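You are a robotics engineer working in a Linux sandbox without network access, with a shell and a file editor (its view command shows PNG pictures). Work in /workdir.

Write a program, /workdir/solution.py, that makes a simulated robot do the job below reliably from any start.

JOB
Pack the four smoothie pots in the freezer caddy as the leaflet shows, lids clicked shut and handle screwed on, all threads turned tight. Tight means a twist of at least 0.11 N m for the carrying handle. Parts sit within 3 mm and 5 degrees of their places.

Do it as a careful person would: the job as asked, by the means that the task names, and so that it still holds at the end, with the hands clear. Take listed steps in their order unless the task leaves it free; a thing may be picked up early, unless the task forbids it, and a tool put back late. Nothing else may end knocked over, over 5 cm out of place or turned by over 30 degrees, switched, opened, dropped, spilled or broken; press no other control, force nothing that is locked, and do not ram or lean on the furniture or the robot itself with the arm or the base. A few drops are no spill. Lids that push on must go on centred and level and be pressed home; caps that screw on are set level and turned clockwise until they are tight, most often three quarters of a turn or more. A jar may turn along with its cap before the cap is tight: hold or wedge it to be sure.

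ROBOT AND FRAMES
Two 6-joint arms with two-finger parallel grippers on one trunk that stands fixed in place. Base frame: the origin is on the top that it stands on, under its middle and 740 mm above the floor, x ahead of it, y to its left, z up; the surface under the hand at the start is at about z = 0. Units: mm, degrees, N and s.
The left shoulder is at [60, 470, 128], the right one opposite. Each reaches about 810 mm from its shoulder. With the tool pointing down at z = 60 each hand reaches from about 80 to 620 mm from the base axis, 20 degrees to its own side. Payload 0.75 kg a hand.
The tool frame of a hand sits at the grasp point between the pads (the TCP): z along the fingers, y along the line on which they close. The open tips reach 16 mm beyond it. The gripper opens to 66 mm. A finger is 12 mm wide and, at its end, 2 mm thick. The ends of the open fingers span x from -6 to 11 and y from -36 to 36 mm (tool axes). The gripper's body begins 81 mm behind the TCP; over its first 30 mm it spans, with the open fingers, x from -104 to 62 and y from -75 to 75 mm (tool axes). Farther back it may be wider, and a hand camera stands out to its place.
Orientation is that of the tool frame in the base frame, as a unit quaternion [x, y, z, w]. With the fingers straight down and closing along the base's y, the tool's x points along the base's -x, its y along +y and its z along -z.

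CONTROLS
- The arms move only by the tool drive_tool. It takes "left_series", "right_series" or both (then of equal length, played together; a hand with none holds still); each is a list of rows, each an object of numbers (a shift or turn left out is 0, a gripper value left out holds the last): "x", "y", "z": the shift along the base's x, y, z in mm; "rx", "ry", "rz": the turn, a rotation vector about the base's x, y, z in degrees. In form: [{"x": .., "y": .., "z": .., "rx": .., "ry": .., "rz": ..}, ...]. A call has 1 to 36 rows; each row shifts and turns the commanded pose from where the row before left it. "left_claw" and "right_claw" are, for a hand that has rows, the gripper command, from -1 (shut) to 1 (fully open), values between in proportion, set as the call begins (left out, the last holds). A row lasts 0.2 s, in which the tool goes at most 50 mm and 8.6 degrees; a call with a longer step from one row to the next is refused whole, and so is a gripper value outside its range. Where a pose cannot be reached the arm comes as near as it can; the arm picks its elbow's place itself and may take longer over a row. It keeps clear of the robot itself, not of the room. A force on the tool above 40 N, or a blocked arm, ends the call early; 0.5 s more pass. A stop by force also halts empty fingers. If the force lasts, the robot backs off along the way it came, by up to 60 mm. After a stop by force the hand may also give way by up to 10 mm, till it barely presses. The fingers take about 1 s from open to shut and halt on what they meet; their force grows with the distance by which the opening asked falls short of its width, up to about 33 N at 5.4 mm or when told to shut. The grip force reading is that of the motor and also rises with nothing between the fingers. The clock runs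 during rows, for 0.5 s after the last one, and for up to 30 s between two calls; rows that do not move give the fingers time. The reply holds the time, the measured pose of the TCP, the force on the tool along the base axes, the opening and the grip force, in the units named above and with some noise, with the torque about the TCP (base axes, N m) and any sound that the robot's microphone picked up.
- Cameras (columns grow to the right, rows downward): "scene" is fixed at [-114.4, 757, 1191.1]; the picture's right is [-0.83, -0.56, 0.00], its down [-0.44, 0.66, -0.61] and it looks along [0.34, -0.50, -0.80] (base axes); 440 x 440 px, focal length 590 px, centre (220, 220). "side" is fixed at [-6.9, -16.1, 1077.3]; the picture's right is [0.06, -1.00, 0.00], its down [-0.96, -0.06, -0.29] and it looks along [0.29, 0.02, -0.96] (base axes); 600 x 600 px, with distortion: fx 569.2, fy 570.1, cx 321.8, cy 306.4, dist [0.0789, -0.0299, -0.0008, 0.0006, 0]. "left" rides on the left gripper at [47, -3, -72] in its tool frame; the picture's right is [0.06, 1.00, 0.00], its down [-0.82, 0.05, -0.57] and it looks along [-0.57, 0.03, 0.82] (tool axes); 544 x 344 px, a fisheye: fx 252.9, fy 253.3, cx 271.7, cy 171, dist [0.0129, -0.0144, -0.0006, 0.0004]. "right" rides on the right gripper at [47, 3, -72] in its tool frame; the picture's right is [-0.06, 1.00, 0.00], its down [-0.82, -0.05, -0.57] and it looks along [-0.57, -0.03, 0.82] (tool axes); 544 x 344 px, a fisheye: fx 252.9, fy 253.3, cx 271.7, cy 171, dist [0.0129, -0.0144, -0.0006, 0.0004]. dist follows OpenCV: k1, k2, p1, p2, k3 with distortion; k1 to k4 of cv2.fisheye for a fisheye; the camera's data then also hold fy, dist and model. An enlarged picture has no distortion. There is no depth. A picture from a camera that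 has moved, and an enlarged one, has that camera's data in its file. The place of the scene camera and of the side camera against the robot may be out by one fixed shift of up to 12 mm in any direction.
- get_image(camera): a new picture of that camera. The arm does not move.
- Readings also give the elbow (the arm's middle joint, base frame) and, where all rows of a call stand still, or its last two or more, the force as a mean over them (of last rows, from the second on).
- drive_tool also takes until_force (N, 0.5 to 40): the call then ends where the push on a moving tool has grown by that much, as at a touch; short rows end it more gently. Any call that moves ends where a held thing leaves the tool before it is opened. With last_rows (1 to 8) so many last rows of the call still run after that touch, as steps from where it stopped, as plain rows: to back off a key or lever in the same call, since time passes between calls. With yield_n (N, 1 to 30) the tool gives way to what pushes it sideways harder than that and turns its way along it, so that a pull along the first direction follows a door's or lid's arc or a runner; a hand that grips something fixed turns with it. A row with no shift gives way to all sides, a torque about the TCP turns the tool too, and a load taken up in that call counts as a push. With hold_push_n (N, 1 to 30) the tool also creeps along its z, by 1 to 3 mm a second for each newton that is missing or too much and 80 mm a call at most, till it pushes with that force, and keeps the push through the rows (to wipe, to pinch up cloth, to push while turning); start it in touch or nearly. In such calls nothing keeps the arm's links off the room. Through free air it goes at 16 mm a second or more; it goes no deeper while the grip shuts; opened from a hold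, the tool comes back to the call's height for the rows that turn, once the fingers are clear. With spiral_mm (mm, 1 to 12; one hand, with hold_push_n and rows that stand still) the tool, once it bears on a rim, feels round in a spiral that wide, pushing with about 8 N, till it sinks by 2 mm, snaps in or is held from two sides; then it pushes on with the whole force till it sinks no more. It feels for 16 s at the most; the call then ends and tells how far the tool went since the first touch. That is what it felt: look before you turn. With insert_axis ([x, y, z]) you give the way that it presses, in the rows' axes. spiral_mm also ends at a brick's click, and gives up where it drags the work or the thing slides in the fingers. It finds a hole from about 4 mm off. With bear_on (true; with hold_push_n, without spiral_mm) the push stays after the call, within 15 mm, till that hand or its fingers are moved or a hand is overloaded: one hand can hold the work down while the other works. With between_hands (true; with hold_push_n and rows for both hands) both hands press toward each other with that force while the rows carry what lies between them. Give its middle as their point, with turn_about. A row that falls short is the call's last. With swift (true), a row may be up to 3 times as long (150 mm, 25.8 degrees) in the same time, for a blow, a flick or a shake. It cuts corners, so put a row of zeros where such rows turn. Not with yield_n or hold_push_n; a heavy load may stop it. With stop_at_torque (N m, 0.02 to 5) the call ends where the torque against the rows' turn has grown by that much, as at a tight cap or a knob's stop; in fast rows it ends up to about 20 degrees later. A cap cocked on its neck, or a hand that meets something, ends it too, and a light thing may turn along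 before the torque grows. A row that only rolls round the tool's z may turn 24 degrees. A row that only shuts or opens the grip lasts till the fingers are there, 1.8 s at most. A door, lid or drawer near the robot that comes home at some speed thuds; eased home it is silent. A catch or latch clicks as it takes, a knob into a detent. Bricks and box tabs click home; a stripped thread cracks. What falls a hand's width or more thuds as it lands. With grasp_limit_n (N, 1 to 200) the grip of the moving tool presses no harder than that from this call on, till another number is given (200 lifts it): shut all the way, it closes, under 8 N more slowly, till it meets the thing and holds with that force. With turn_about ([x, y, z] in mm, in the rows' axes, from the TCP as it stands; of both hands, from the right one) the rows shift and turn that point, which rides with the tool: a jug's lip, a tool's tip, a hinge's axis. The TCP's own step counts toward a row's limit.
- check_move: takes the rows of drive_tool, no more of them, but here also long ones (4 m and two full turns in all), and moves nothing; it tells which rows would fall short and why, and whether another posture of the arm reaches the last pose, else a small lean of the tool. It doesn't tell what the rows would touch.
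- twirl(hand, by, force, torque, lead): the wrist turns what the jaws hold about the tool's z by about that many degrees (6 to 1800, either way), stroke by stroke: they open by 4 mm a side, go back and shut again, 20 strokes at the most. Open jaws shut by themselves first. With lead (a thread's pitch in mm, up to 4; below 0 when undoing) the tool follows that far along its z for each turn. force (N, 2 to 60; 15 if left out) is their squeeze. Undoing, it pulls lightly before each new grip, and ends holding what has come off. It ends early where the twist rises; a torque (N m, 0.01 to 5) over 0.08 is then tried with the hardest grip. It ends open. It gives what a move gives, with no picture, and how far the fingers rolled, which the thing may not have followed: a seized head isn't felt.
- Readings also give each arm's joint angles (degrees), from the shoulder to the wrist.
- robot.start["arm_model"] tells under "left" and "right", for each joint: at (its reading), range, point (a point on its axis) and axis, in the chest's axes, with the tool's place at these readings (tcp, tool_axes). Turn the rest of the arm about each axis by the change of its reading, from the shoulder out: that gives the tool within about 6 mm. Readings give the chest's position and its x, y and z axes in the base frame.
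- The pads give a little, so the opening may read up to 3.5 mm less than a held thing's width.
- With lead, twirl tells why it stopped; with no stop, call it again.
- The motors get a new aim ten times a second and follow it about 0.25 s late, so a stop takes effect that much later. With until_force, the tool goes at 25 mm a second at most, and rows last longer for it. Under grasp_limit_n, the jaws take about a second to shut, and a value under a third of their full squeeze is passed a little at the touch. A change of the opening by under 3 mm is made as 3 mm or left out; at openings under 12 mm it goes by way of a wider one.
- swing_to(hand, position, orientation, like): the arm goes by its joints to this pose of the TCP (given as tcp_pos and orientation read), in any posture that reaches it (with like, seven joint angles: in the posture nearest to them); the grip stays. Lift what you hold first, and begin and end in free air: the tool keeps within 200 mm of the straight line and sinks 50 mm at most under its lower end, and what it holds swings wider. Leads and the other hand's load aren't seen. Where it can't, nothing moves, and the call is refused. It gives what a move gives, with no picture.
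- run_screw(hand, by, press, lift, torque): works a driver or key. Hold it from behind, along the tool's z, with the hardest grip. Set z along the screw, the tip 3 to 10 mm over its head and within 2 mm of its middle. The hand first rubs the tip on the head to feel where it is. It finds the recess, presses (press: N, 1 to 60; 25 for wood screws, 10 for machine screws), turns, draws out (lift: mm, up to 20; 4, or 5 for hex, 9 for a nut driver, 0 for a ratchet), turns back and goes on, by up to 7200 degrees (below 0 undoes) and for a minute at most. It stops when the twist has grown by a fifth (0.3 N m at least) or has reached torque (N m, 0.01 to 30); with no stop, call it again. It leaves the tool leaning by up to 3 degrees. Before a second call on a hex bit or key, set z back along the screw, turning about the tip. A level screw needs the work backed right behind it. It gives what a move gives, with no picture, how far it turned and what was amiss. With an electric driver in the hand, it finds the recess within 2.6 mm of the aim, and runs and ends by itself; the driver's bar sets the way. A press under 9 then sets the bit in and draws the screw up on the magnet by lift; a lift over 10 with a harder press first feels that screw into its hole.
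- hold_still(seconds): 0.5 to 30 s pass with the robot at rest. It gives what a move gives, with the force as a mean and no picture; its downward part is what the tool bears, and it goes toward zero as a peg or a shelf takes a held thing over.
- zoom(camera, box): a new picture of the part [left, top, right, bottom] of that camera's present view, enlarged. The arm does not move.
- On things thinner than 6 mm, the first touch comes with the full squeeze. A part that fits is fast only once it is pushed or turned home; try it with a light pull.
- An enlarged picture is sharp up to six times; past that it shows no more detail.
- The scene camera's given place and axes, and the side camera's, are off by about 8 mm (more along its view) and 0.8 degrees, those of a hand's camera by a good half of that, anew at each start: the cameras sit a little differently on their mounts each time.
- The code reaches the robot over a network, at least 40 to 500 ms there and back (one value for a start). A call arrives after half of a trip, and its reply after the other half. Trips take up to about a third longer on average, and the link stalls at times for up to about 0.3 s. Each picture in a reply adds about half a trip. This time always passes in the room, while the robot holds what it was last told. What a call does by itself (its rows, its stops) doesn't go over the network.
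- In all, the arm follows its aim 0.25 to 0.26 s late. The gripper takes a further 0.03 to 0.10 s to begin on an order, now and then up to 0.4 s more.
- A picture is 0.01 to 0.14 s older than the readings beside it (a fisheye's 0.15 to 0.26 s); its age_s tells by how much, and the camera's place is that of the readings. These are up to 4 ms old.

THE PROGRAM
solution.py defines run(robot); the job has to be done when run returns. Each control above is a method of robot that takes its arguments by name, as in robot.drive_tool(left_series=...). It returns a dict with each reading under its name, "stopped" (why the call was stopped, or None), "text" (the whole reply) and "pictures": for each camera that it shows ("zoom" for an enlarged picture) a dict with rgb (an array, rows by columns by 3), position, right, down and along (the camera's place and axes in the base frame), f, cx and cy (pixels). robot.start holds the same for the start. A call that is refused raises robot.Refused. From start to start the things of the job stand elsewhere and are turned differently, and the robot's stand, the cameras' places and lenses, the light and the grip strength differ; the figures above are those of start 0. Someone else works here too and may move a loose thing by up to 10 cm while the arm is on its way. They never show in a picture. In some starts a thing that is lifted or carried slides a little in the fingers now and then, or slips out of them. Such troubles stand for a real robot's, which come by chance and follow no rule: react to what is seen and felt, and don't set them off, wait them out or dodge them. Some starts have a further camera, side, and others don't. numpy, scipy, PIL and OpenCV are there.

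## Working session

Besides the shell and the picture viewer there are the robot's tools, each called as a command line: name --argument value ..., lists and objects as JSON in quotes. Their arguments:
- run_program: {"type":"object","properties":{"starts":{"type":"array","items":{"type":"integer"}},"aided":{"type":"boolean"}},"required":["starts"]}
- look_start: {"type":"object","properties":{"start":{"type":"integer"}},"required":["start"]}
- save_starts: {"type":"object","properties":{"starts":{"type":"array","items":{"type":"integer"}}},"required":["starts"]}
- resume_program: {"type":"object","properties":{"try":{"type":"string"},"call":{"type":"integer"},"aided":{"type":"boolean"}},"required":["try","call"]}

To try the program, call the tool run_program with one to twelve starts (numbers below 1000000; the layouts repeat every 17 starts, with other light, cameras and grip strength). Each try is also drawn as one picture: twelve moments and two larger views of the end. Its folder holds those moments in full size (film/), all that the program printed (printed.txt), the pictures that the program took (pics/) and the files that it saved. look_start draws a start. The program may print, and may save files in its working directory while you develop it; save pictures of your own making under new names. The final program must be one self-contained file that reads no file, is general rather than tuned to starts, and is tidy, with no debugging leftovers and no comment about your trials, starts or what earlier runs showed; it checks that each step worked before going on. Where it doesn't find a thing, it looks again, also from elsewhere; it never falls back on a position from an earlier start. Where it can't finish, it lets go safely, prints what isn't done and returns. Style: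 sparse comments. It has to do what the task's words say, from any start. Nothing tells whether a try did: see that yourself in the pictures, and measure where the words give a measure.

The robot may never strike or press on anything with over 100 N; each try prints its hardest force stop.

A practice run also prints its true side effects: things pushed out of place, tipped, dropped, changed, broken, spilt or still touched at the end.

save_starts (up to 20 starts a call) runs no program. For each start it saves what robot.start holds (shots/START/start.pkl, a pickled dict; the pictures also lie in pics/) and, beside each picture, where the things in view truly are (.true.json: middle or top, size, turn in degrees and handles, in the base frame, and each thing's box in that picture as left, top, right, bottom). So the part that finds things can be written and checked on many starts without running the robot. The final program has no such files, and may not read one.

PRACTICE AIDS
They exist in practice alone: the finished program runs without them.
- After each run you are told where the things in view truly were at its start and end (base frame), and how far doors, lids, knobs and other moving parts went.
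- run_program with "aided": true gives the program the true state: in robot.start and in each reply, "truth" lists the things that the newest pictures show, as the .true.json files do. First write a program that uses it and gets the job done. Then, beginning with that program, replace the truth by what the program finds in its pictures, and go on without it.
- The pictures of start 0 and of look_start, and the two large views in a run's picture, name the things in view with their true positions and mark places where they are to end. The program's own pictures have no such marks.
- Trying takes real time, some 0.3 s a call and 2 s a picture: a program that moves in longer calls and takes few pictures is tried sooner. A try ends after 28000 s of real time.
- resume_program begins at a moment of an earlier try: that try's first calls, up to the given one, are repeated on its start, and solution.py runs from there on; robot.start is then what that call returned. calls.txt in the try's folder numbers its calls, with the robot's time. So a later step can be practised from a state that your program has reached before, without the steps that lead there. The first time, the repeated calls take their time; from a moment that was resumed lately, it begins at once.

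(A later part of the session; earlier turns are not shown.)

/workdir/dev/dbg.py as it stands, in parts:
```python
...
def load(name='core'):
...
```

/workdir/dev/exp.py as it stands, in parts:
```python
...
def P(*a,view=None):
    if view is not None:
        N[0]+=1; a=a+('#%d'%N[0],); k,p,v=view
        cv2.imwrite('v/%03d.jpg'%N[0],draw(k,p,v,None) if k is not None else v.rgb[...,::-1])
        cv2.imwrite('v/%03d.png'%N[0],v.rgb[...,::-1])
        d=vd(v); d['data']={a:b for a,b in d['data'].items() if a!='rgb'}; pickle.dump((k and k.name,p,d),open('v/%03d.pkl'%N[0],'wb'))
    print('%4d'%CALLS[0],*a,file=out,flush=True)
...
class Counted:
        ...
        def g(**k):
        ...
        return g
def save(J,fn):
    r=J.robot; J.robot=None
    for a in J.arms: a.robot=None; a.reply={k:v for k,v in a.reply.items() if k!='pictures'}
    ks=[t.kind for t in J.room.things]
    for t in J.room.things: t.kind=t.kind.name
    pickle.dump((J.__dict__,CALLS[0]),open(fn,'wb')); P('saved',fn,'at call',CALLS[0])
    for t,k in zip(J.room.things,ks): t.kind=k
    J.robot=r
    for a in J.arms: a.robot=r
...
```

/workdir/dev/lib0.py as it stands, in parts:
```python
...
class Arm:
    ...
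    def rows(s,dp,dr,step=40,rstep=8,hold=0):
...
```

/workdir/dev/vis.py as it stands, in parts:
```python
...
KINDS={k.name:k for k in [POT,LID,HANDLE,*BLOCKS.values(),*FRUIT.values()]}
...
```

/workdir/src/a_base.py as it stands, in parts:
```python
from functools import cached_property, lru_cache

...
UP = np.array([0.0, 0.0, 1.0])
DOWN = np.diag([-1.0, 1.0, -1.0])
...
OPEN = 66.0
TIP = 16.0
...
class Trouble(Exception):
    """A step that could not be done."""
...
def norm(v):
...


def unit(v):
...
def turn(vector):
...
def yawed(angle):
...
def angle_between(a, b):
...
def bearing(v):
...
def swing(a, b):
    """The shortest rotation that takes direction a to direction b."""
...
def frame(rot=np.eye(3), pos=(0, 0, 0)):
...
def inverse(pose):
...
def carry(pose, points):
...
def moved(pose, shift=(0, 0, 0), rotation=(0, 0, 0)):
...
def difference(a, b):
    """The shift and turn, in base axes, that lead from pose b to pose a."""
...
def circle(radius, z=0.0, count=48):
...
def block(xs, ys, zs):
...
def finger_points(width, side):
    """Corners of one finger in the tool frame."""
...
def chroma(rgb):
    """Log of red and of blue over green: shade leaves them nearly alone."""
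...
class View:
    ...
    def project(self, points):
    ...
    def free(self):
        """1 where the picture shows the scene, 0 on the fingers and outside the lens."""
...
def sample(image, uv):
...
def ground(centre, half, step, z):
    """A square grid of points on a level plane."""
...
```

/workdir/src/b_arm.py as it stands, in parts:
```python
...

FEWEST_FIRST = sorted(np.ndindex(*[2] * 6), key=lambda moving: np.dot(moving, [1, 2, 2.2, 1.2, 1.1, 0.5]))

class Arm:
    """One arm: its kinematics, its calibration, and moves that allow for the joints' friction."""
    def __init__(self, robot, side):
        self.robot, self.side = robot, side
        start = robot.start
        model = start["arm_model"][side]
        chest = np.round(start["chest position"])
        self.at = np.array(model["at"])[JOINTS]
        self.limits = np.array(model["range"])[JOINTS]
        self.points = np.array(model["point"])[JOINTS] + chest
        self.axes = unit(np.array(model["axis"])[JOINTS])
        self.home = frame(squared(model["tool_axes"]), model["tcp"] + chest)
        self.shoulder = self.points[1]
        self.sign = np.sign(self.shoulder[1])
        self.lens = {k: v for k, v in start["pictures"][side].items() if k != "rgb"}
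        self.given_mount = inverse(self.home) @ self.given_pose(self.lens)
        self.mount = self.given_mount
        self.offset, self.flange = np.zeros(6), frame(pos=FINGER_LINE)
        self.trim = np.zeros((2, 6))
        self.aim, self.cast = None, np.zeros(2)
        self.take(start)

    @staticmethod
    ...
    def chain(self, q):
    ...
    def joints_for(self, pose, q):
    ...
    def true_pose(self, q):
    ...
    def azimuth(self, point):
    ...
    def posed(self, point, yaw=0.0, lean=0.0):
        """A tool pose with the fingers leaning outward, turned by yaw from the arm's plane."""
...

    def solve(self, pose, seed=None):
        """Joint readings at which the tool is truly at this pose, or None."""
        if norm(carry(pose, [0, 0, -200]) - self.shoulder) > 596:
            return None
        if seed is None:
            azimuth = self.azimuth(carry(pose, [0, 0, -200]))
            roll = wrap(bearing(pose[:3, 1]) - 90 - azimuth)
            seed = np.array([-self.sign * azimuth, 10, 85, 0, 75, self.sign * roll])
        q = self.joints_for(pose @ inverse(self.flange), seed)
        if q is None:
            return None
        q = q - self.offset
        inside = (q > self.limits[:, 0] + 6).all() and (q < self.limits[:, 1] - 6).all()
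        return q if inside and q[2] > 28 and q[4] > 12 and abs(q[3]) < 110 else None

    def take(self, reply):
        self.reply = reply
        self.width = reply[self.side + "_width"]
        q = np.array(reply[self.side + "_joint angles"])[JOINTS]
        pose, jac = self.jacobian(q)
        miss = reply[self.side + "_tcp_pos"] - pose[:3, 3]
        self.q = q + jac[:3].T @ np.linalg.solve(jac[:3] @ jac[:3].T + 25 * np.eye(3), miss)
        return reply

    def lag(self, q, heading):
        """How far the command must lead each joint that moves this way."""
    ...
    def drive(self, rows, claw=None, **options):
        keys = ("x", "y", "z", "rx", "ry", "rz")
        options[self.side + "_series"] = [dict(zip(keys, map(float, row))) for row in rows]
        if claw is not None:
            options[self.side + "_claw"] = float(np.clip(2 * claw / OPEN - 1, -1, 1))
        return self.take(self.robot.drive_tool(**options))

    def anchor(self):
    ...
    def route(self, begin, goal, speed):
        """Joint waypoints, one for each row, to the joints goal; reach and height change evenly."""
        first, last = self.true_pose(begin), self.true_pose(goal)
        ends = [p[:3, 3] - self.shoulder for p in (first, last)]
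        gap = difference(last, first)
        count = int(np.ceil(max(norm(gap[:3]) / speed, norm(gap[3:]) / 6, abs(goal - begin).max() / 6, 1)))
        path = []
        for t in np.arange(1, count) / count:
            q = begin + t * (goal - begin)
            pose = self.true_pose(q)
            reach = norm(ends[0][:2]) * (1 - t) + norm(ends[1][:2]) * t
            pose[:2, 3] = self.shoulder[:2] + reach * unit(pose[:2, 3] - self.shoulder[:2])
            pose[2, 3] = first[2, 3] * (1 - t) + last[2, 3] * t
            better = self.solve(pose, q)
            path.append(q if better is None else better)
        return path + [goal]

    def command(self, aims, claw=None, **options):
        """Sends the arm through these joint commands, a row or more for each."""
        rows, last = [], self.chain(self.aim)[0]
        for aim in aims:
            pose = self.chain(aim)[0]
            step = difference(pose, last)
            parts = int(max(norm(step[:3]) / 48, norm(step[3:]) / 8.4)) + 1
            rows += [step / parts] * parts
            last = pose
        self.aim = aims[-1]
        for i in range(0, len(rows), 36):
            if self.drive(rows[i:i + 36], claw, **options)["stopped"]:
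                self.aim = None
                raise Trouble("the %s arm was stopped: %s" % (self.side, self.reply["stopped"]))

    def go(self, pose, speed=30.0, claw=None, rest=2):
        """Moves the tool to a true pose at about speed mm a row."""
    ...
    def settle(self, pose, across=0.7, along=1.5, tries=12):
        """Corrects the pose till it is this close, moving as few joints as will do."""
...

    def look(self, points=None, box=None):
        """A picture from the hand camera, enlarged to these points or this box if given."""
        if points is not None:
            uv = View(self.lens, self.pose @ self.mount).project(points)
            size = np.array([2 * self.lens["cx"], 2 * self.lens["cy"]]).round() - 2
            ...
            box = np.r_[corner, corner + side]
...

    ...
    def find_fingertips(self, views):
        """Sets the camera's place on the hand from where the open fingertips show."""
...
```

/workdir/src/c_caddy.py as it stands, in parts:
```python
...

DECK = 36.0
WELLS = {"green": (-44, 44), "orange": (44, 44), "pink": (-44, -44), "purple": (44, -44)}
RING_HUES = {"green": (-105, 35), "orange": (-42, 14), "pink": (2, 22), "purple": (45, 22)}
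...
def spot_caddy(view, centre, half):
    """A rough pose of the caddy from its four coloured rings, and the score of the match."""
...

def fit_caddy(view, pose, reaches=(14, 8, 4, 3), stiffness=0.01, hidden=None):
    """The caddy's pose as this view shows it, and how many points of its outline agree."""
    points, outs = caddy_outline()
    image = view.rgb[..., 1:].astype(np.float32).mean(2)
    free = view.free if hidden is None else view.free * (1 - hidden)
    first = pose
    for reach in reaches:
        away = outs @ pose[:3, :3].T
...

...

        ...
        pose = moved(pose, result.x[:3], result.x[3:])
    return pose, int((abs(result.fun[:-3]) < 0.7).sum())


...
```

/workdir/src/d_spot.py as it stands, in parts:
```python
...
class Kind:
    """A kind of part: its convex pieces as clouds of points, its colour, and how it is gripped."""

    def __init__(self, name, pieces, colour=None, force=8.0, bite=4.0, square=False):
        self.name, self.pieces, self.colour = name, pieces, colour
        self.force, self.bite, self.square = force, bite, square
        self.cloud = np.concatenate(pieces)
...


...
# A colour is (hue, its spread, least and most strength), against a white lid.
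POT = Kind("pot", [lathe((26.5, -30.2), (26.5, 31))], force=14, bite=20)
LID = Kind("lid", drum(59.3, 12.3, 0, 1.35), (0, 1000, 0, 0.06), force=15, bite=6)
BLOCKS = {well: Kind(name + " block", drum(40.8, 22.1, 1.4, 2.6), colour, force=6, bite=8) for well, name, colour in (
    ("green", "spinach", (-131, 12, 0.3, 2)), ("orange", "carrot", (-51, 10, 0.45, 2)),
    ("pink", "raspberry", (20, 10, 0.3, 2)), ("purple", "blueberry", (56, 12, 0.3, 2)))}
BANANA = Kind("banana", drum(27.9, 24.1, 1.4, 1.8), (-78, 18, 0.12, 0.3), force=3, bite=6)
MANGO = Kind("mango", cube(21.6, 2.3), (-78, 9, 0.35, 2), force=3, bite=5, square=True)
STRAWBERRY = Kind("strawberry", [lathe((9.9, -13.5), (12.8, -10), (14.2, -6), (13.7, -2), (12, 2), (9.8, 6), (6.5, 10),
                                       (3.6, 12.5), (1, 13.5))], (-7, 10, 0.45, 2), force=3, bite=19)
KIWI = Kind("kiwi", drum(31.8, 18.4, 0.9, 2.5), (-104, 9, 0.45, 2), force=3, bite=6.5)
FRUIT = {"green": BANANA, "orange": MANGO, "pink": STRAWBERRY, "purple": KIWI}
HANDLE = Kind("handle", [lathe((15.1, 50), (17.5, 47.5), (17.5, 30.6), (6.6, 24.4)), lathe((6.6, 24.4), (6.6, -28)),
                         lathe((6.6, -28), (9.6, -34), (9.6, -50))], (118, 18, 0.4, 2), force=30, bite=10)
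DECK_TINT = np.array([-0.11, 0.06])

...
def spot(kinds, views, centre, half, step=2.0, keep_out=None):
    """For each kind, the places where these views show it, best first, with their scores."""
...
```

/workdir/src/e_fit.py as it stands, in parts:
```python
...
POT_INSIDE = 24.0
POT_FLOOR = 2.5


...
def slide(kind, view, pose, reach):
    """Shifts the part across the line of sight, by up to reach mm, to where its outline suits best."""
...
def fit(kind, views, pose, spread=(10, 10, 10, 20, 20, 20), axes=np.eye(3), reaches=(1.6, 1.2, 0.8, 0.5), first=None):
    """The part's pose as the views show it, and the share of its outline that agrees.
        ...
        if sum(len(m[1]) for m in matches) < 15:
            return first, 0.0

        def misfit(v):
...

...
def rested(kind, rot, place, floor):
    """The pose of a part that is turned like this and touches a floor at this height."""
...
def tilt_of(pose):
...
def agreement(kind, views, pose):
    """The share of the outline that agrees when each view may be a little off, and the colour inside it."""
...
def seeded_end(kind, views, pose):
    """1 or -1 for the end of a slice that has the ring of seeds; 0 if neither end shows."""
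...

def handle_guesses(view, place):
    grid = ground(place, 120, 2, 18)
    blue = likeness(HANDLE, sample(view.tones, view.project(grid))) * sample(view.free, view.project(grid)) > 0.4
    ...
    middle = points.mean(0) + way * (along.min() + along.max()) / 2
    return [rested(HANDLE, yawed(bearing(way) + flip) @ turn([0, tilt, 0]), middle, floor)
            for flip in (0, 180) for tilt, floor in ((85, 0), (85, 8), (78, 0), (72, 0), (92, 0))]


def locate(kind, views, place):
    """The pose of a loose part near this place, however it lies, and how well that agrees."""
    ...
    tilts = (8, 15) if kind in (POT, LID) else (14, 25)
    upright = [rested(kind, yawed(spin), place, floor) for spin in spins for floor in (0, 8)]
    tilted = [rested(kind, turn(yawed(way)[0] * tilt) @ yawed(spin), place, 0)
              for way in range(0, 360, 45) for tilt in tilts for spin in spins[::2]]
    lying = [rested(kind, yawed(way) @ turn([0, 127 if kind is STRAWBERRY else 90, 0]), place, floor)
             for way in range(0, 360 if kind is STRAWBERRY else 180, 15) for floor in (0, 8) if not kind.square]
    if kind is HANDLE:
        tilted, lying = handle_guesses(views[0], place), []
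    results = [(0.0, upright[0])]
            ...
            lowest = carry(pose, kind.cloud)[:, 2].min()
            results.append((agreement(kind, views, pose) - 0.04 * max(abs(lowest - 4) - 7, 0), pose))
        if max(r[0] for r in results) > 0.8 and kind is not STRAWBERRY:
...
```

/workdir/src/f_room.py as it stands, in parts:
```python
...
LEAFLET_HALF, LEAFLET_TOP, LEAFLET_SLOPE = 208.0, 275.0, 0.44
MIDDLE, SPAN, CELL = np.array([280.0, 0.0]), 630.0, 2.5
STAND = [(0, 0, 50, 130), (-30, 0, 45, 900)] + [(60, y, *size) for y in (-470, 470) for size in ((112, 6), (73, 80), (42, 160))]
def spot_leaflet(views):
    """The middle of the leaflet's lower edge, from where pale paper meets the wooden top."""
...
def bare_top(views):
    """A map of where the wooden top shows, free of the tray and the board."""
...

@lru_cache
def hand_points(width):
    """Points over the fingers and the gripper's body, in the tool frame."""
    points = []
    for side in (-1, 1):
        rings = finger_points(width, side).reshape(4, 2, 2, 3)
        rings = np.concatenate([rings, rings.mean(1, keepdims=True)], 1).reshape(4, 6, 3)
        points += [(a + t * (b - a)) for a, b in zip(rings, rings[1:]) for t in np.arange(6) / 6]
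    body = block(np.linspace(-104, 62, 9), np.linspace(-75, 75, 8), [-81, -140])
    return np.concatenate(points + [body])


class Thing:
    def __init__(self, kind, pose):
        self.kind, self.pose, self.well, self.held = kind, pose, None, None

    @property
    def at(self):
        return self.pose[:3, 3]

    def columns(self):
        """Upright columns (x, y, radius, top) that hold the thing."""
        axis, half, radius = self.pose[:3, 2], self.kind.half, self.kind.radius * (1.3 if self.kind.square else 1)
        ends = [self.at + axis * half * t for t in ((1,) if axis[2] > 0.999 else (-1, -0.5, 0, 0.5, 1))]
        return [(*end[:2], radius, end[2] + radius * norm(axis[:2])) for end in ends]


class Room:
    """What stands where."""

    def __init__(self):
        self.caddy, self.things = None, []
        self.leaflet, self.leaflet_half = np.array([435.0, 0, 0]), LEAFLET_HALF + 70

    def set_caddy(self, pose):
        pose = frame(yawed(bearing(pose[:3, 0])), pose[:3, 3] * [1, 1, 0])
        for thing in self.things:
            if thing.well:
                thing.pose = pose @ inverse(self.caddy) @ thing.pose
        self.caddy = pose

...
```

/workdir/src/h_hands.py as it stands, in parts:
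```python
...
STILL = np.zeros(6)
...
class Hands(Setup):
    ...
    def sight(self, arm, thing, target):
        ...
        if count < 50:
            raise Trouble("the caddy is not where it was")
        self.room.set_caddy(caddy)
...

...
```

View /tmp/m.png

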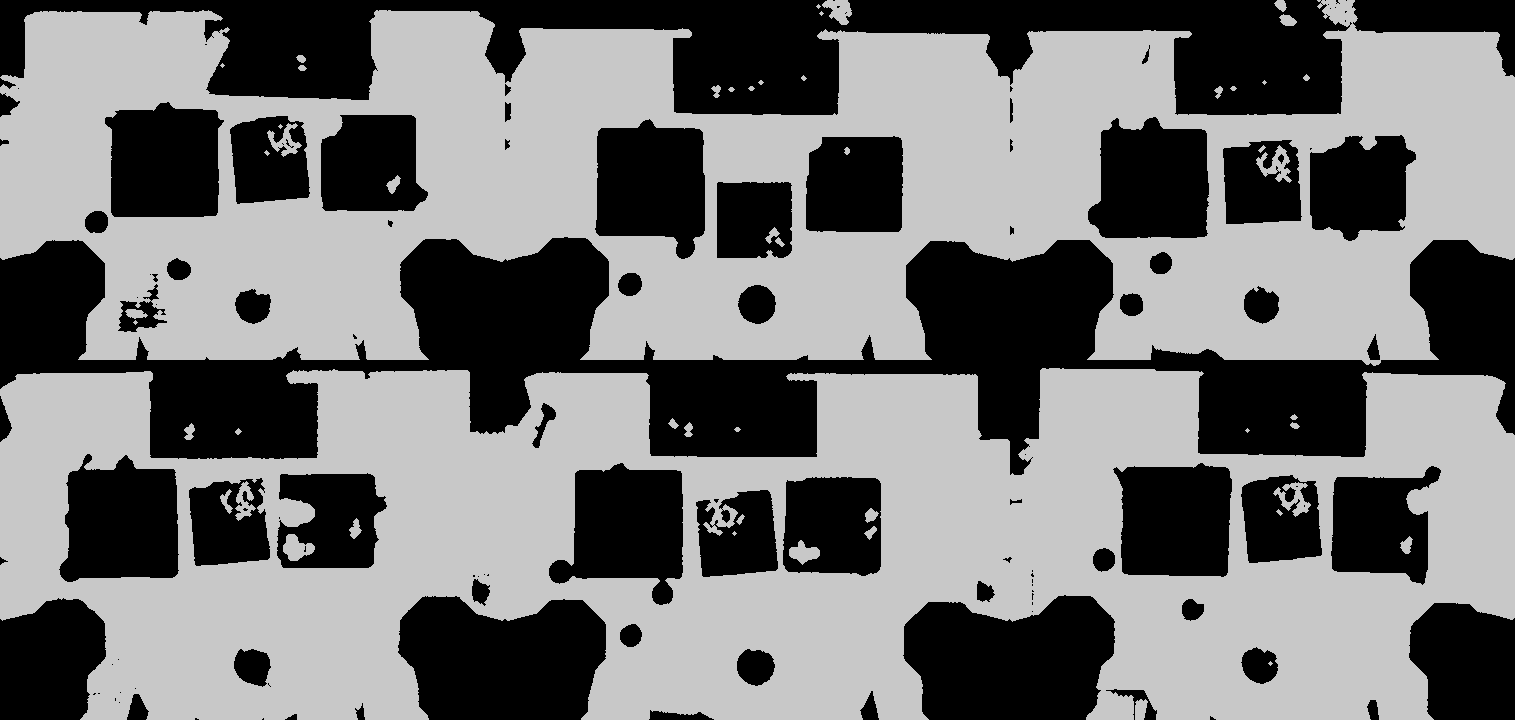

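```bash
cd /workdir && rm src/g_job.py src/h_hands.py && python3 - <<'E'
s=open('src/b_arm.py').read()
old=s[s.index('    def solve(self'):s.index('    def take(self')]
new='''    def rough_joints(self, pose):
        wrist = carry(pose, WRIST) - self.shoulder
        upper, fore, span = norm(self.points[2] - self.shoulder), norm(self.points[4] - self.points[2]), norm(wrist)
        lift, bend = (np.degrees(np.arccos(np.clip((a * a + span * span - b * b) / (2 * a * span), -1, 1)))
                      for a, b in ((upper, fore), (fore, upper)))
        q = np.array([-self.sign * bearing(wrist), angle_between(wrist, UP) - lift - CRANK, lift + bend + CRANK, 0, 0, 0])
        straight, _, axes = self.chain(q)
        roll, pitch, spin = np.sign((axes[3:] @ straight[:3, :3])[[0, 1, 2], [2, 1, 2]])
        rot = straight[:3, :3].T @ pose[:3, :3]
        q[3:] = (roll * bearing(pitch * rot[:2, 2]), angle_between(rot[:, 2], UP),
                 spin * bearing(pitch * rot[2, :2] * [-1, 1]))
        return q

    def solve(self, pose):
        """Joint readings at which the tool is truly at this pose, or None."""
        pose = pose @ inverse(self.flange)
        if norm(carry(pose, WRIST) - self.shoulder) > 598:
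            return None
        q = self.rough_joints(pose)
        if q[4] < 12 or abs(q[3]) > 110:
            return None
        q = self.joints_for(pose, q)
        if q is None:
            return None
        q = q - self.offset
        return q if (q > self.limits[:, 0] + 6).all() and (q < self.limits[:, 1] - 6).all() else None

'''
s=s.replace(old,new)
s=s.replace("FEWEST_FIRST =","WRIST = np.array([0.0, 0.0, -200.0])\nCRANK = 11.3\nSTIFFNESS = np.array([0.75, 4.6, 4.0, 0.18, 0.65, 0.18])\nSTILL = np.zeros(6)\nFEWEST_FIRST =")
s=s.replace("""            better = self.solve(pose, q)
            path.append(q if better is None else better)""","""            better = self.solve(pose)
            path.append(q if better is None or abs(better - q).max() > 40 else better)""")
s=s.replace("        self.aim, self.cast = None, np.zeros(2)\n","        self.aim, self.cast = None, np.zeros(2)\n        self.load, self.sounds = None, []\n")
s=s.replace('''        self.width = reply[self.side + "_width"]
''','''        self.width = reply[self.side + "_width"]
        self.force = np.array(reply[self.side + "_contact_force"])
        self.sounds += re.findall(r"heard: (.*)", reply.get("text", ""))
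''')
s=s.replace('''        return self.take(self.robot.drive_tool(**options))
''','''        if self.take(self.robot.drive_tool(**options))["stopped"]:
            self.aim = None
            raise Trouble("the %s arm was stopped: %s" % (self.side, self.reply["stopped"]))

    def jaws(self, width, **options):
        self.drive([STILL], width, **options)
        self.drive([STILL] * 2)
''')
s=s.replace('''            if self.drive(rows[i:i + 36], claw, **options)["stopped"]:
                self.aim = None
                raise Trouble("the %s arm was stopped: %s" % (self.side, self.reply["stopped"]))
''','''            self.drive(rows[i:i + 36], claw)
''').replace("def command(self, aims, claw=None, **options):","def command(self, aims, claw=None):")
s=s.replace('''    def look(self, points=None''','''    def bear_down(self, q, force):
        """Leads the joints beyond q, where the fingertips touch, so that they press straight down."""
        pose, points, axes = self.chain(q)
        lead = np.cross(axes, carry(pose, [0, 0, TIP]) - points) @ -UP * force / 1000 / STIFFNESS
        aim = q + lead + self.lag(q, np.clip(lead / 0.5, -1, 1))
        self.command(list(np.linspace(self.aim, aim, 5)[1:]) + [aim] * 2)

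    def look(self, points=None''')
open('src/b_arm.py','w').write(s)
s=open('src/a_base.py').read()
s=s.replace("from functools import","import re\nfrom functools import")
open('src/a_base.py','w').write(s)

s=open('src/c_caddy.py').read()
s=s.replace('''DECK = 36.0
''','''DECK, STUD, WELL_FLOOR, POT_BED, RIM = 36.0, 48.0, 14.0, 18.0, 76.0
''')
s=s.replace('''def fit_caddy(view, pose, reaches=(14, 8, 4, 3), stiffness=0.01, hidden=None):
    """The caddy's pose as this view shows it, and how many points of its outline agree."""''','''def fit_caddy(view, pose, reaches=(14, 8, 4, 3), stiffness=0.01, hidden=()):
    """The caddy's pose as this view shows it, how many points of its outline agree, and how many might."""''')
s=s.replace('''    free = view.free if hidden is None else view.free * (1 - hidden)
    first = pose
''','''    free, first = view.free.copy(), pose
    for cloud in hidden:
        cv2.fillConvexPoly(free, cv2.convexHull(np.clip(view.project(cloud), -4000, 4000).astype(np.int32)), 0)
''').replace("            return first, 0\n","            return first, 0, 0\n")
s=s.replace("    return pose, int((abs(result.fun[:-3]) < 0.7).sum())","    return pose, (abs(result.fun[:-3]) < 0.7).sum(), (sample(free, uv[None]) > 0.99).sum()")
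open('src/c_caddy.py','w').write(s)

s=open('src/d_spot.py').read()
s=s.replace('''force=8.0, bite=4.0, square=False):''','''force=3.0, bite=6.0, rights=28, square=False):''')
s=s.replace('''"""A kind of part: its convex pieces as clouds of points, its colour, and how it is gripped."""''','''"""A kind of part: its convex pieces as clouds of points, its colour, its grip, and the tilt it rights itself from."""''')
s=s.replace("self.force, self.bite, self.square = force, bite, square","self.force, self.bite, self.rights, self.square = force, bite, rights, square")
s=s.replace("force=14, bite=20)","force=14, bite=20, rights=20)").replace("force=30, bite=10)","force=20, bite=15, rights=0)")
s=s.replace(", force=3, bite=6)",")").replace("force=3, ","")
open('src/d_spot.py','w').write(s)

s=open('src/e_fit.py').read()
s=s.replace("def locate(kind, views, place):","def locate(kind, views, place, floors=(0, 8)):")
s=s.replace("for spin in spins for floor in (0, 8)]","for spin in spins for floor in floors]").replace("yawed(spin), place, 0)","yawed(spin), place, floors[0])").replace("15) for floor in (0, 8) if not","15) for floor in floors if not")
s=s.replace("max(abs(lowest - 4) - 7, 0), pose))","max(abs(lowest - floors).min() - 4, 0), pose))")
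s=s.replace("handle_guesses(views[0], place)","handle_guesses(views[0], place, floors[0])").replace("def handle_guesses(view, place):","def handle_guesses(view, place, base):").replace("ground(place, 120, 2, 18)","ground(place, 120, 2, base + 18)").replace("middle, floor)\n","middle, base + floor)\n")
s=s.replace("POT_FLOOR = 2.5\n","POT_FLOOR = 2.5\n")
open('src/e_fit.py','w').write(s)

s=open('src/f_room.py').read()
old=s[s.index('@lru_cache\ndef hand_points'):]
new='''@lru_cache
def hand_points(width):
    """Points over the fingers, the gripper's body and the wrist, in the tool frame."""
    points = []
    for side in (-1, 1):
        rings = finger_points(width, side).reshape(4, 2, 2, 3)
        rings = np.concatenate([rings, rings.mean(1, keepdims=True)], 1).reshape(4, 6, 3)
        points += [(a + t * (b - a)) for a, b in zip(rings, rings[1:]) for t in np.arange(6) / 6]
    body = block(np.linspace(-104, 62, 9), np.linspace(-75, 75, 8), [-81, -125])
    return np.concatenate(points + [body, block([-45, 45], [-45, 45], [-180, -235])])


class Thing:
    """A part: where it is, how it sits in a hand, and which well it has gone to."""

    def __init__(self, kind, place):
        self.kind, self.well, self.held, self.origin = kind, None, None, None
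        self.assume(place)

    def assume(self, place):
        self.pose = frame(pos=(*place[:2], 20 if self.kind is HANDLE else 6 + self.kind.half))
        self.measured = False

    @property
    def at(self):
        return self.pose[:3, 3]

    @property
    def cloud(self):
        return carry(self.pose, self.kind.cloud)

    def columns(self):
        """Upright columns (x, y, radius, top) that hold the thing."""
        axis, half, radius = self.pose[:3, 2], self.kind.half, self.kind.radius * (1.3 if self.kind.square else 1)
        if self.kind is HANDLE and not self.measured:
            return [(*self.at[:2], 30, 110), (*self.at[:2], 100, 45)]
        ends = [self.at + axis * half * t for t in ((1,) if axis[2] > 0.999 else (-1, -0.5, 0, 0.5, 1))]
        return [(*end[:2], radius, end[2] + radius * norm(axis[:2])) for end in ends]


class Room:
    """What stands where."""

    def __init__(self):
        self.caddy, self.things, self.bare = None, [], None
        self.leaflet, self.leaflet_half = np.array([435.0, 0, 0]), LEAFLET_HALF + 70

    def set_caddy(self, pose):
        pose = frame(yawed(bearing(pose[:3, 0])), pose[:3, 3] * [1, 1, 0])
        for thing in self.things:
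            if thing.well:
                thing.pose = pose @ inverse(self.caddy) @ thing.pose
        self.caddy = pose

    def on_caddy(self, points, margin=0):
        return abs(carry(inverse(self.caddy), points)[..., :2]).max(-1) < 95 + margin

    def in_well(self, well):
        return [thing for thing in self.things if thing.well == well]

    def gap(self, points, but=()):
        """How far these points stay from all things; below 0 where they are in one."""
        columns = np.array(STAND + [c for thing in self.things if thing not in but for c in thing.columns()])
        beside = norm(points[:, None, :2] - columns[:, :2]) - columns[:, 2]
        gaps = [np.maximum(beside, points[:, 2:] - columns[:, 3]).min()]
        local = points - self.leaflet
        front = (LEAFLET_SLOPE * local[:, 2] - local[:, 0]) / np.hypot(1, LEAFLET_SLOPE) - 4
        gaps.append(np.max([front, abs(local[:, 1]) - self.leaflet_half - 8, local[:, 2] - LEAFLET_TOP - 15], 0).min())
        if self.caddy is not None:
            local = carry(inverse(self.caddy), points)
            gaps.append(np.maximum(abs(local[:, :2]).max(1) - 95, local[:, 2] - DECK).min())
        return min(gaps)

    def floor(self, points):
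        """The height of the top, or of the tray or board, under these points."""
        cells = np.clip(((points[:, :2] - MIDDLE + SPAN) / CELL).round().astype(int), 0, len(self.bare) - 1)
        return np.where(self.bare[cells[:, 0], cells[:, 1]], 0.0, BOARD)

    def off_limits(self, points):
        """Where no loose part is looked for."""
        x, y = points[..., 0], points[..., 1]
        out = (x < -90) | (x > 700) | (abs(y) > 640) | (np.hypot(x, y) < 55) | (np.hypot(x - 60, abs(y) - 470) < 100)
        return out | (x > self.leaflet[0] - 8) & (abs(y - self.leaflet[1]) < self.leaflet_half + 5)

    def clearings(self, but):
        """Places on the bare top with room round them for setting a part down."""
        places = block(np.arange(70, 561, 35), np.arange(-490, 491, 35), [0])
        return [place for place in places[~self.off_limits(places)]
                if not self.floor(place + np.r_[circle(40, 0, 16), circle(20, 0, 8)]).any()
                and self.gap(place[None], [but]) > 55]
'''
s=s.replace(old,new).replace("MIDDLE, SPAN, CELL =","BOARD = 8.0\nMIDDLE, SPAN, CELL =")
open('src/f_room.py','w').write(s)
E
cat > src/g_setup.py <<'E'


# ---------------------------------------------------------------- getting ready

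class Setup:
    """Moves the arms clear of things and calibrates them on the caddy."""

    def __init__(self, robot):
        self.robot, self.room = robot, Room()
        self.arms = [Arm(robot, side) for side in ("left", "right")]
        self.active = None

    def nearest(self, point):
        return min(self.arms, key=lambda arm: norm(point[:2] - arm.shoulder[:2]))

    def leaned(self, arm, pose, pivot, most=24):
        """The pose, leaned outward about the pivot as far as the arm's reach demands."""
        axis = np.cross(unit((pivot - arm.shoulder) * [1, 1, 0]), UP)
        for lean in range(0, most + 1, 2):
            trial = frame(turn(axis * lean), pivot) @ frame(pos=-pivot) @ pose
            if arm.solve(trial) is not None:
                return trial
        return None

    def raised(self, arm, pose, height):
        """The pose at this height or above, leaned and drawn in or out till it can be reached."""
        out = unit((pose[:3, 3] - arm.shoulder) * [1, 1, 0])
        pivot = [0, 0, TIP] if arm.load is None else carry(arm.load.held, [0, 0, -arm.load.kind.half])
        for shift in (0, -15, 15, -30, 30, -50, 50, -80, 80):
            trial = moved(pose, UP * max(height - pose[2, 3], 0) + shift * out)
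            trial = self.leaned(arm, trial, carry(trial, pivot), 14)
            if trial is not None:
                return trial
        raise Trouble("a pose is out of the %s arm's reach" % arm.side)

    def rise(self, arm, by, speed=15.0, claw=None):
        arm.go(self.raised(arm, arm.pose, arm.pose[2, 3] + by), speed, claw)

    def travel(self, arm, goal, claw=None):
        """Goes up as far as is needed, across, and down to the goal."""
        if self.active not in (None, arm):
            self.park(self.active)
        self.active, load = arm, arm.load
        cloud = hand_points(round(max(arm.width, claw or 0)))
        if load is not None:
            cloud = np.r_[cloud, carry(load.held, load.kind.cloud[::4])]
        if arm.solve(goal) is None:
            raise Trouble("a pose is out of the %s arm's reach" % arm.side)
        lowest = 30 if load is not None or norm((goal - arm.pose)[:2, 3]) < 70 else 85
        for height in np.arange(min(arm.pose[2, 3], goal[2, 3]), 340, 15):
            climb = arm.pose[2, 3] < height - 8
            first = self.raised(arm, arm.pose, height) if climb else arm.pose
            last = self.raised(arm, goal, height) if goal[2, 3] < height - 8 else goal
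            way = [carry(arm.true_pose(q), cloud) for q in arm.route(arm.solve(first) if climb else arm.q, arm.solve(last), 20)]
            if all(self.room.gap(points, [load]) > 11 and points[:, 2].min() > lowest for points in way):
                break
        else:
            raise Trouble("no free way for the %s arm" % arm.side)
        if climb:
            arm.go(first, 25, rest=0)
        arm.go(last, 35, claw, rest=2 if last is goal else 0)
        if last is not goal:
            arm.go(goal, 18)

    def park(self, arm):
        self.active = None
        self.travel(arm, arm.posed([250, arm.sign * 370, 230]))
        self.active = None

    def viewpoint(self, arm, point, distance, slant=0.0, yaw=0.0):
        """A tool pose from which the point shows well, as near to this slant and yaw as may be."""
        tries = [(abs(more) + 0.3 * abs(aside) + 0.2 * back, slant + more, yaw + aside, distance + back)
                 for more in range(-32, 49, 8) for aside in (0, -30, 30, -60, 60) for back in (0, 40, 80)]
        for _, slant, yaw, distance in sorted(tries):
            pose = arm.posed(point, yaw, slant - 18)
            ray = pose[:3, :3] @ turn([0, -18, 0]) @ UP
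            pose[:3, 3] = point - ray * distance - pose[:3, :3] @ arm.mount[:3, 3]
            points = carry(pose, hand_points(OPEN))
            if points[:, 2].min() > 45 and self.room.gap(points) > 18 and arm.solve(pose) is not None:
                return pose
        return None

    def find_caddy(self):
        for arm in self.arms:
            for x, y in ((230, 150), (150, 190), (320, 170)):
                self.travel(arm, arm.posed([x, arm.sign * y, 230], 0, 15), OPEN)
                pose, score = spot_caddy(arm.look(), (300, 0), 280)
                log("caddy spotted", round(score, 2), pose[:3, 3])  #dev
                if score > 0.25:
                    return self.room.set_caddy(pose)
        raise Trouble("the caddy was not found")

    def calibrate(self):
        for arm in self.arms:
            self.park(arm)
        self.find_caddy()
        sightings = []
        for arm in self.arms:
            centre, views, tints = self.room.caddy[:3, 3] + UP * DECK, [], []
            for yaw, slant, distance in ((0, 32, 250), (45, 22, 230), (-45, 22, 230),
                                         (0, 12, 210), (25, 42, 290), (-25, 42, 290)):
                pose = self.viewpoint(arm, centre, distance, slant, yaw)
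                if pose is not None:
                    self.travel(arm, pose, OPEN)
                    views.append(arm.look(box=[140, 0, 404, 264]))
            arm.find_fingertips(views)
            for view in map(arm.placed, views):
                pose, count, _ = fit_caddy(view, spot_caddy(view, centre, 170)[0])
                if count > 80:
                    sightings.append((arm, view.q, inverse(view.pose) @ pose))
                    tints.append(chroma(sample(view.rgb, view.project(carry(pose, circle(18, DECK, 16)[None])))[0]))
            if len(tints) < 3:
                raise Trouble("the %s hand's camera does not show the caddy well" % arm.side)
            arm.cast = np.median(np.concatenate(tints), 0) - DECK_TINT
        caddy, worst = calibrate(sightings)
        log("calibrated", worst, caddy[:3, 3])  #dev
        if np.sort(worst)[-2] > 8:
            raise Trouble("the caddy moved while it was measured")
        self.room.set_caddy(caddy)

    def see_caddy(self, view, reaches=(10, 6, 4, 3)):
        """Brings the caddy's pose up to date from a view; gives its pose in that view, or None."""
        hidden = [thing.cloud for thing in self.room.things if thing.kind is not POT and (thing.well or thing.held is not None)]
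        caddy, count, possible = fit_caddy(view, self.room.caddy, reaches, 0.3, hidden)
        log("  caddy", count, possible, difference(caddy, self.room.caddy))  #dev
        if count < max(45, 0.35 * possible):
            return None
        self.room.set_caddy(caddy)
        return caddy

    def check_caddy(self, arm):
        for lost in (False, True):
            if lost:
                self.find_caddy()
            self.travel(arm, self.viewpoint(arm, self.room.caddy[:3, 3] + UP * DECK, 260, 25), OPEN)
            if self.see_caddy(arm.look(box=[140, 0, 404, 264]), (25, 14, 8, 4, 3)) is not None:
                return
        raise Trouble("the caddy was not found")
E
cat > src/h_find.py <<'E'


class Finder(Setup):
    """Finds the loose parts and measures how they lie."""

    def wide_views(self, arm, points):
        views = []
        for point in points:
            pose = self.viewpoint(arm, point, 290)
            if pose is not None:
                self.travel(arm, pose, OPEN)
                views.append(arm.look())
        return views

    def survey(self):
        stations = ((190, 0), (190, -50), (190, -100), (340, -95), (340, -65),
                    (480, -55), (480, -30), (340, -35), (340, -5), (480, -5))
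        return [view for arm in self.arms[::-1] for view in self.wide_views(
            arm, [arm.shoulder * [1, 1, 0] + yawed(arm.sign * way) @ [reach, 0, 0] for reach, way in stations])]

    def taken(self, points, kind, but=None):
        """Where no new part of this kind can be."""
        out = self.room.off_limits(points) | self.room.on_caddy(points, 7)
        for other in self.room.things:
            if other is not but and (other.kind is kind or kind is POT):
                out |= norm(points[..., :2] - other.at[:2]) < other.kind.radius + 20
        return out

    def take_stock(self):
        room, views = self.room, self.survey()
        room.leaflet, room.leaflet_half, room.bare = spot_leaflet(views)[0], LEAFLET_HALF, bare_top(views)
        found = spot([HANDLE, LID, *BLOCKS.values(), *FRUIT.values()], views, MIDDLE, SPAN, 3.0, lambda at: self.taken(at, None))
        room.things = [Thing(kind, place) for kind, places in found.items() for place, _ in places[:4 if kind is LID else 1]]
        places = spot([POT], views, MIDDLE, SPAN, 2.0, lambda at: self.taken(at, POT))[POT]
        room.things += [Thing(POT, place) for place, _ in places[:4]]
        log("stock", [(t.kind.name, t.at[:2].round()) for t in room.things], [round(s, 2) for _, s in places])  #dev
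        spare = [place for place, _ in places[4:]]
        for thing in room.things[:1] + room.things[-4:]:
            while not self.inspect(thing, brief=True):
                if thing.kind is not POT or not spare:
                    self.search(thing)
                    break
                thing.assume(spare.pop(0))

    def look_at(self, arm, thing, margin=16.0):
        bounds = thing.kind.cloud[::4] + margin * unit(thing.kind.cloud[::4])
        if not thing.measured:
            bounds = circle(thing.kind.radius + margin + (85 if thing.kind is HANDLE else 12), 0, 12)
        return arm.look(carry(thing.pose, bounds))

    def inspect(self, thing, brief=False):
        """Measures a loose part from two sides; tells whether it is there."""
        views, kind, arm = [], thing.kind, self.nearest(thing.at)
        floors = (DECK, WELL_FLOOR, RIM - 6) if self.room.on_caddy(thing.at) else (0, BOARD)
        for distance, slant, yaw in ((200, 22, -35), (150, 36, 35))[:1 if brief else 2]:
            pose = self.viewpoint(arm, thing.at, distance + 70 * (kind is HANDLE), slant, yaw)
            if pose is None:
                continue
            self.travel(arm, pose, OPEN)
            views.append(self.look_at(arm, thing, 40 if kind is HANDLE else 18))
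            pose, share = locate(kind, views, thing.at, floors)
            log("  inspect", kind.name, round(share, 2), pose[:3, 3], "tilt", round(tilt_of(pose), 1), view=(kind, pose, views[-1]))  #dev
            if share < (0.3 if kind is HANDLE else 0.5):
                return False
            thing.pose, thing.measured = pose, True
        if views and tilt_of(thing.pose) < (9 if kind in (MANGO, STRAWBERRY) else 4):
            level = frame(swing(thing.pose[:3, 2], UP) @ thing.pose[:3, :3], thing.at)
            thing.pose = fit(kind, views, level, (5, 5, 5, 0.01, 0.01, 10))[0]
        if views and kind in (BANANA, KIWI) and tilt_of(thing.pose) > 60:
            self.find_top(arm, thing, views)
        return bool(views)

    def find_top(self, arm, thing, views):
        """Turns a lying slice's frame so that its z points out of the seeded end."""
        for yaw in (0, -80, 80):
            if seeded_end(thing.kind, views, thing.pose):
                break
            pose = self.viewpoint(arm, thing.at, 160, 45, yaw)
            if pose is not None:
                self.travel(arm, pose, OPEN)
                views.append(self.look_at(arm, thing))
        if seeded_end(thing.kind, views, thing.pose) < 0:
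            thing.pose = thing.pose @ frame(turn([180, 0, 0]))

    def search(self, thing):
        """Looks for a part round the place where it was, then over the whole top."""
        kind, last = thing.kind, thing.at * [1, 1, 0]
        arm = self.nearest(last)
        out = unit((last - arm.shoulder) * [1, 1, 0])
        for far in (False, True):
            views = self.survey() if far else self.wide_views(arm, [last + yawed(way) @ out * 70 for way in (60, 180, 300)])
            centre, half = (MIDDLE, SPAN) if far else (last, 200)
            places = spot([kind], views, centre, half, 2.0, lambda at: self.taken(at, kind, thing))[kind]
            log("search", kind.name, far, [(p.round(), round(s, 2)) for p, s in places[:4]])  #dev
            for place, _ in places[:3]:
                thing.assume(place)
                if self.inspect(thing):
                    return
        thing.assume(last)
        raise Trouble("the %s was not found" % kind.name)
E
cat > src/i_hands.py <<'E'


# ---------------------------------------------------------------- handling parts

PINCH = np.array([0.0, 0.0, 13.0])


class Grip:
    """Fingers that pinch a part across its axis and lean from it by so many degrees."""

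    def __init__(self, arm, kind, lean):
        self.arm, self.lean = arm, lean
        self.width, height, pinch = 2 * kind.radius, kind.half - kind.bite, PINCH
        if kind is HANDLE and lean:
            self.width, height = SHAFT, -12.0
        elif kind is HANDLE:
            pinch = carry(inverse(arm.flange), PINCH) * [1, 0, 1]
        self.opening = min(OPEN, self.width + 15)
        rot = turn([0, -lean, 0]) @ DOWN
        self.held = inverse(frame(rot, UP * height - rot @ pinch))


def spins(arm, kind, pose):
    """The poses that a part might as well have as this one."""
    if kind.square:
        return [pose @ frame(yawed(spin)) for spin in range(0, 360, 90)]
    tilt = tilt_of(pose)
    rot = yawed(bearing(pose[:3, 2]) if tilt > 1 else arm.azimuth(pose[:3, 3])) @ turn([0, tilt, 0])
    return [frame(rot @ yawed(spin), pose[:3, 3]) for spin in range(0, 360, 15 if tilt > 1 else 20)]


def least(options):
    return min(options, key=lambda option: option[0], default=(np.inf, None))


class Hands(Finder):
    """Plans grips, and picks up, carries and sets down single parts."""

    def strain(self, grip, pose, but, resting):
        """How awkward or tight it is to hold a part at this pose; infinite where it can't be done."""
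        arm, tool = grip.arm, pose @ inverse(grip.held)
        if tool[2, 2] > -0.4 or norm(carry(tool, WRIST + UP * 0) + UP * 12 - arm.shoulder) > 598:
            return np.inf
        points = carry(tool, hand_points(round(grip.opening)))
        above = points[:, 2] - np.maximum(self.room.floor(points), resting)
        gap = min(self.room.gap(points, but), above[hand_points(round(grip.opening))[:, 2] < -60].min())
        q = arm.solve(tool) if gap > 2 and above.min() > -5.5 else None
        if q is None:
            return np.inf
        return (max(14 - gap, 0) / 4 + max(1.5 - above.min(), 0) + max(65 - q[2], 0) ** 2 / 400 + max(q[2] - 150, 0) / 15
                + max(35 - q[4], 0) / 15 + abs(q[3]) / 100 + abs(q[5]) / 250)

    def best(self, grip, poses, but, resting=0.0):
        return least((self.strain(grip, pose, but, resting), pose) for pose in poses)

    def pick_strain(self, grip, thing, pose):
        return self.best(grip, spins(grip.arm, thing.kind, pose), [thing], carry(pose, thing.kind.cloud)[:, 2].min() - 1)

    def finishes(self, thing, target, well):
        """The grips with which a part can be brought to the target, as (strain, grip, its pose there)."""
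        kind, options = thing.kind, []
        for arm in self.arms:
            for lean in (0,) if kind is HANDLE else range(-24, 49, 8):
                grip, poses = Grip(arm, kind, lean), spins(arm, kind, self.room.caddy @ target)
                if kind is HANDLE:
                    strain = norm(self.room.caddy[:2, 3] - arm.shoulder[:2]) / 20 - 25
                    options += [(strain, grip, poses[0])] * int(strain < 4)
                    continue
                strain, pose = self.best(grip, poses, [thing] + self.room.in_well(well))
                options += [(strain + abs(lean) / 12, grip, pose)] * int(strain < np.inf)
        return sorted(options, key=lambda option: option[0])

    def plan_relay(self, thing, finishes):
        """The best way to stand a part on the bare top so that one of these grips can take it from there."""
        kind, starts = thing.kind, []
        leans = [lean for lean in range(-88, 89, 8) if kind is not HANDLE or not 0 < abs(lean) < 44]
        for grip in (Grip(arm, kind, lean) for arm in self.arms for lean in leans):
            strain, pose = self.pick_strain(grip, thing, thing.pose)
            starts += [(strain + abs(grip.lean) / 20, grip, pose)] * int(strain < np.inf)
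        starts.sort(key=lambda option: option[0])
        best, places = (np.inf,), self.room.clearings(thing)
        for last, final, _ in finishes[:1] + [f for f in finishes if f[1].arm is not finishes[0][1].arm][:1]:
            for first, grip, pose in starts[:6]:
                def remoteness(place):
                    return sum(abs(norm(place[:2] - g.arm.shoulder[:2]) - 400) for g in (grip, final)) + 0.2 * norm(place - thing.at)

                for place in sorted(places, key=remoteness)[:24:2]:
                    if first + last > best[0] - 1.5:
                        break
                    strain = first + last + self.pick_strain(final, thing, rested(kind, np.eye(3), place, 0))[0]
                    for tip in sorted({0, kind.rights // 2, kind.rights}):
                        if strain + tip / 7 < best[0] and abs(grip.lean) - tip < 62:
                            tipped = turn([0, np.sign(grip.lean) * tip, 0])
                            poses = [rested(kind, yawed(grip.arm.azimuth(place) + way) @ tipped, place, 0) for way in range(0, 360, 30)]
                            more, down = self.best(grip, poses, [thing])
                            best = least([best, (strain + tip / 7 + more, grip, pose, down)])
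        return best

    def fetch(self, thing, target, well=None):
        """Gets a part into a hand that can bring it to the target; gives the arm and the target, turned to suit."""
        for relays in range(4):
            if not self.inspect(thing):
                self.search(thing)
            finishes = self.finishes(thing, target, well)
            if not finishes:
                raise Trouble("no hand can reach the place for the %s" % thing.kind.name)
            direct = (np.inf,)
            for last, grip, end in finishes:
                if last < direct[0]:
                    first, pose = self.pick_strain(grip, thing, thing.pose)
                    direct = least([direct, (first + last, grip, pose, end)])
            penalty = 5 + 10 * relays
            relay = self.plan_relay(thing, finishes) if direct[0] > finishes[0][0] + penalty else (np.inf,)
            log("plan", thing.kind.name, "direct", direct[0], len(direct) > 1 and direct[1] and (direct[1].arm.side, direct[1].lean), "relay", relay[0], len(relay) > 1 and relay[1] and (relay[1].arm.side, relay[1].lean, relay[3][:3, 3], tilt_of(relay[3])))  #dev
            if direct[0] < relay[0] + penalty:
                _, grip, pose, end = direct
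                self.pick(grip, thing, pose)
                return grip.arm, inverse(self.room.caddy) @ end
            if relay[0] == np.inf:
                break
            _, grip, pose, down = relay
            self.pick(grip, thing, pose)
            self.set_down(grip.arm, down)
            thing.pose = rested(thing.kind, swing(down[:3, 2], UP) @ down[:3, :3], down[:3, 3], 0)
        raise Trouble("the %s can't be gripped where it lies" % thing.kind.name)

    def pick(self, grip, thing, pose):
        arm, kind, thing.pose = grip.arm, thing.kind, pose
        tool = pose @ inverse(grip.held)
        clear = min(thing.cloud[:, 2].max() - carry(tool, PINCH)[2], 26) + 8
        self.travel(arm, self.raised(arm, tool, tool[2, 3] + clear + 18), grip.opening)
        view = self.look_at(arm, thing, 12)
        pose, share = fit(kind, [view], slide(kind, view, pose, 4)[0], (2, 2, 1, 0.3, 0.3, 2), first=pose)
        log("  above", round(share, 2), difference(pose, thing.pose), view=(kind, pose, view))  #dev
        if share < (0.25 if kind is HANDLE else 0.4):
            raise Trouble("the %s is no longer where it was" % kind.name)
        thing.pose = thing.origin = pose
        tool = pose @ inverse(grip.held)
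        arm.settle(self.raised(arm, tool, tool[2, 3] + clear), 1.5, 3, 4)
        arm.go(moved(tool, UP * 2), 8)
        miss = arm.settle(tool, 0.9, 1.0, 6)
        if abs(miss[2]) > 4 or norm(miss[:2]) > 3:
            raise Trouble("the fingers do not get round the %s" % kind.name)
        arm.jaws(0, grasp_limit_n=kind.force)
        log("  gripped", miss, "w", arm.width, arm.q)  #dev
        if abs(arm.width + 2 - grip.width) > 5:
            raise Trouble("the %s is not between the fingers" % kind.name)
        held = inverse(arm.pose) @ pose
        arm.load, thing.held = thing, frame(grip.held[:3, :3], held[:3, 3] * [1, 0, 1])
        thing.grip = grip
        self.rise(arm, 30)

    def in_hand(self, arm, view):
        """Measures how the load sits in the fingers."""
        thing, tool = arm.load, view.tool
        kind, axes = thing.kind, tool[:3, :3]
        loose = (2, 0.3, 2, 1, 4, 1) if kind in (POT, LID, HANDLE) else (1.5, 0.3, 1.5, 0.7, 1.5, 1)
        pose, share = fit(kind, [view], tool @ thing.held, loose, axes)
        if share < 0.55:
            slid = [tool @ frame(turn([0, pivot, 0]), PINCH + (x, 0, z)) @ frame(pos=-PINCH) @ thing.held
                    for pivot in (-12, -6, 0, 6, 12) for x in (-3, 0, 3) for z in (0, 3, 6, 9)]
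            for guess in sorted(slid, key=lambda guess: -slide(kind, view, guess, 1)[1])[:3]:
                other, better = fit(kind, [view], guess, loose, axes)
                if better > share + 0.08:
                    pose, share = other, better
        log("  in hand", round(share, 2), difference(inverse(tool) @ pose, thing.held), view=(kind, pose, view))  #dev
        if share < 0.3:
            raise Trouble("the %s does not sit right in the fingers" % kind.name)
        thing.pose, thing.held = pose, inverse(tool) @ pose

    def let_go(self, arm, width):
        """Opens the fingers to this width and draws the hand up."""
        thing, arm.load = arm.load, None
        thing.pose, thing.held = arm.pose @ thing.held, None
        arm.jaws(min(width, OPEN))
        self.rise(arm, 14, 6)
        self.rise(arm, 25)

    def set_down(self, arm, pose):
        thing = arm.load
        tool = pose @ inverse(thing.held)
        self.travel(arm, self.raised(arm, tool, tool[2, 3] + 25))
        self.in_hand(arm, arm.look(box=[112, 0, 432, 320]))
        tool = pose @ inverse(thing.held)
        arm.go(moved(tool, UP * 4), 8)
        miss = arm.settle(tool, 2.5, 1.0, 5)
        log("  set down", miss, arm.q)  #dev
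        self.let_go(arm, 2 * thing.kind.radius + (20 if thing.kind is HANDLE else 12))
E
cat > src/j_job.py <<'E'


# ---------------------------------------------------------------- the job

LID_SHUT = 75.0
TIGHT = 0.16
TRIES = 5


def seat(well, height):
    return frame(pos=(*WELLS.get(well, (0, 0)), height))


class Job(Hands):
    """The leaflet's steps, each with its check."""

    def sight(self, arm, target):
        """One look at the load and the caddy; gives the tool pose that puts the load at the target."""
        view = arm.look(box=[112, 0, 432, 320])
        self.in_hand(arm, view)
        caddy = self.see_caddy(view)
        if caddy is None:
            raise Trouble("the caddy is not where it was")
        return caddy @ target @ inverse(arm.load.held)

    def hover(self, arm, target, over):
        """Brings the load over its target, with its foot at the height over; gives the tool pose at the target."""
        foot = target[2, 3] - arm.load.kind.half
        goal = self.room.caddy @ target @ inverse(arm.load.held)
        self.travel(arm, self.raised(arm, goal, goal[2, 3] + RIM + 20 - foot))
        goal = self.sight(arm, target)
        arm.go(self.raised(arm, goal, goal[2, 3] + over + 3 - foot), 10)
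        goal = self.sight(arm, target)
        self.line_up(arm, self.raised(arm, goal, goal[2, 3] + over - foot), 0.6, 1.2)
        return goal

    def line_up(self, arm, pose, across, along):
        miss = arm.settle(pose, across, along, 16)
        log("  lined up", miss, arm.q)  #dev
        if norm(miss[:2]) > 2 * across or abs(miss[2]) > 2 * along:
            raise Trouble("the %s can't be lined up with its place" % arm.load.kind.name)

    def seated(self, thing, well, height, spread):
        """Looks whether a part is at its place; gives how far it is off, as a pose in the place's frame, or None."""
        kind, arm = thing.kind, self.active or self.nearest(self.room.caddy[:3, 3])
        place = carry(self.room.caddy, seat(well, height)[:3, 3])
        self.travel(arm, self.viewpoint(arm, place + UP * 20, 160 + 60 * (kind is HANDLE), 20), OPEN)
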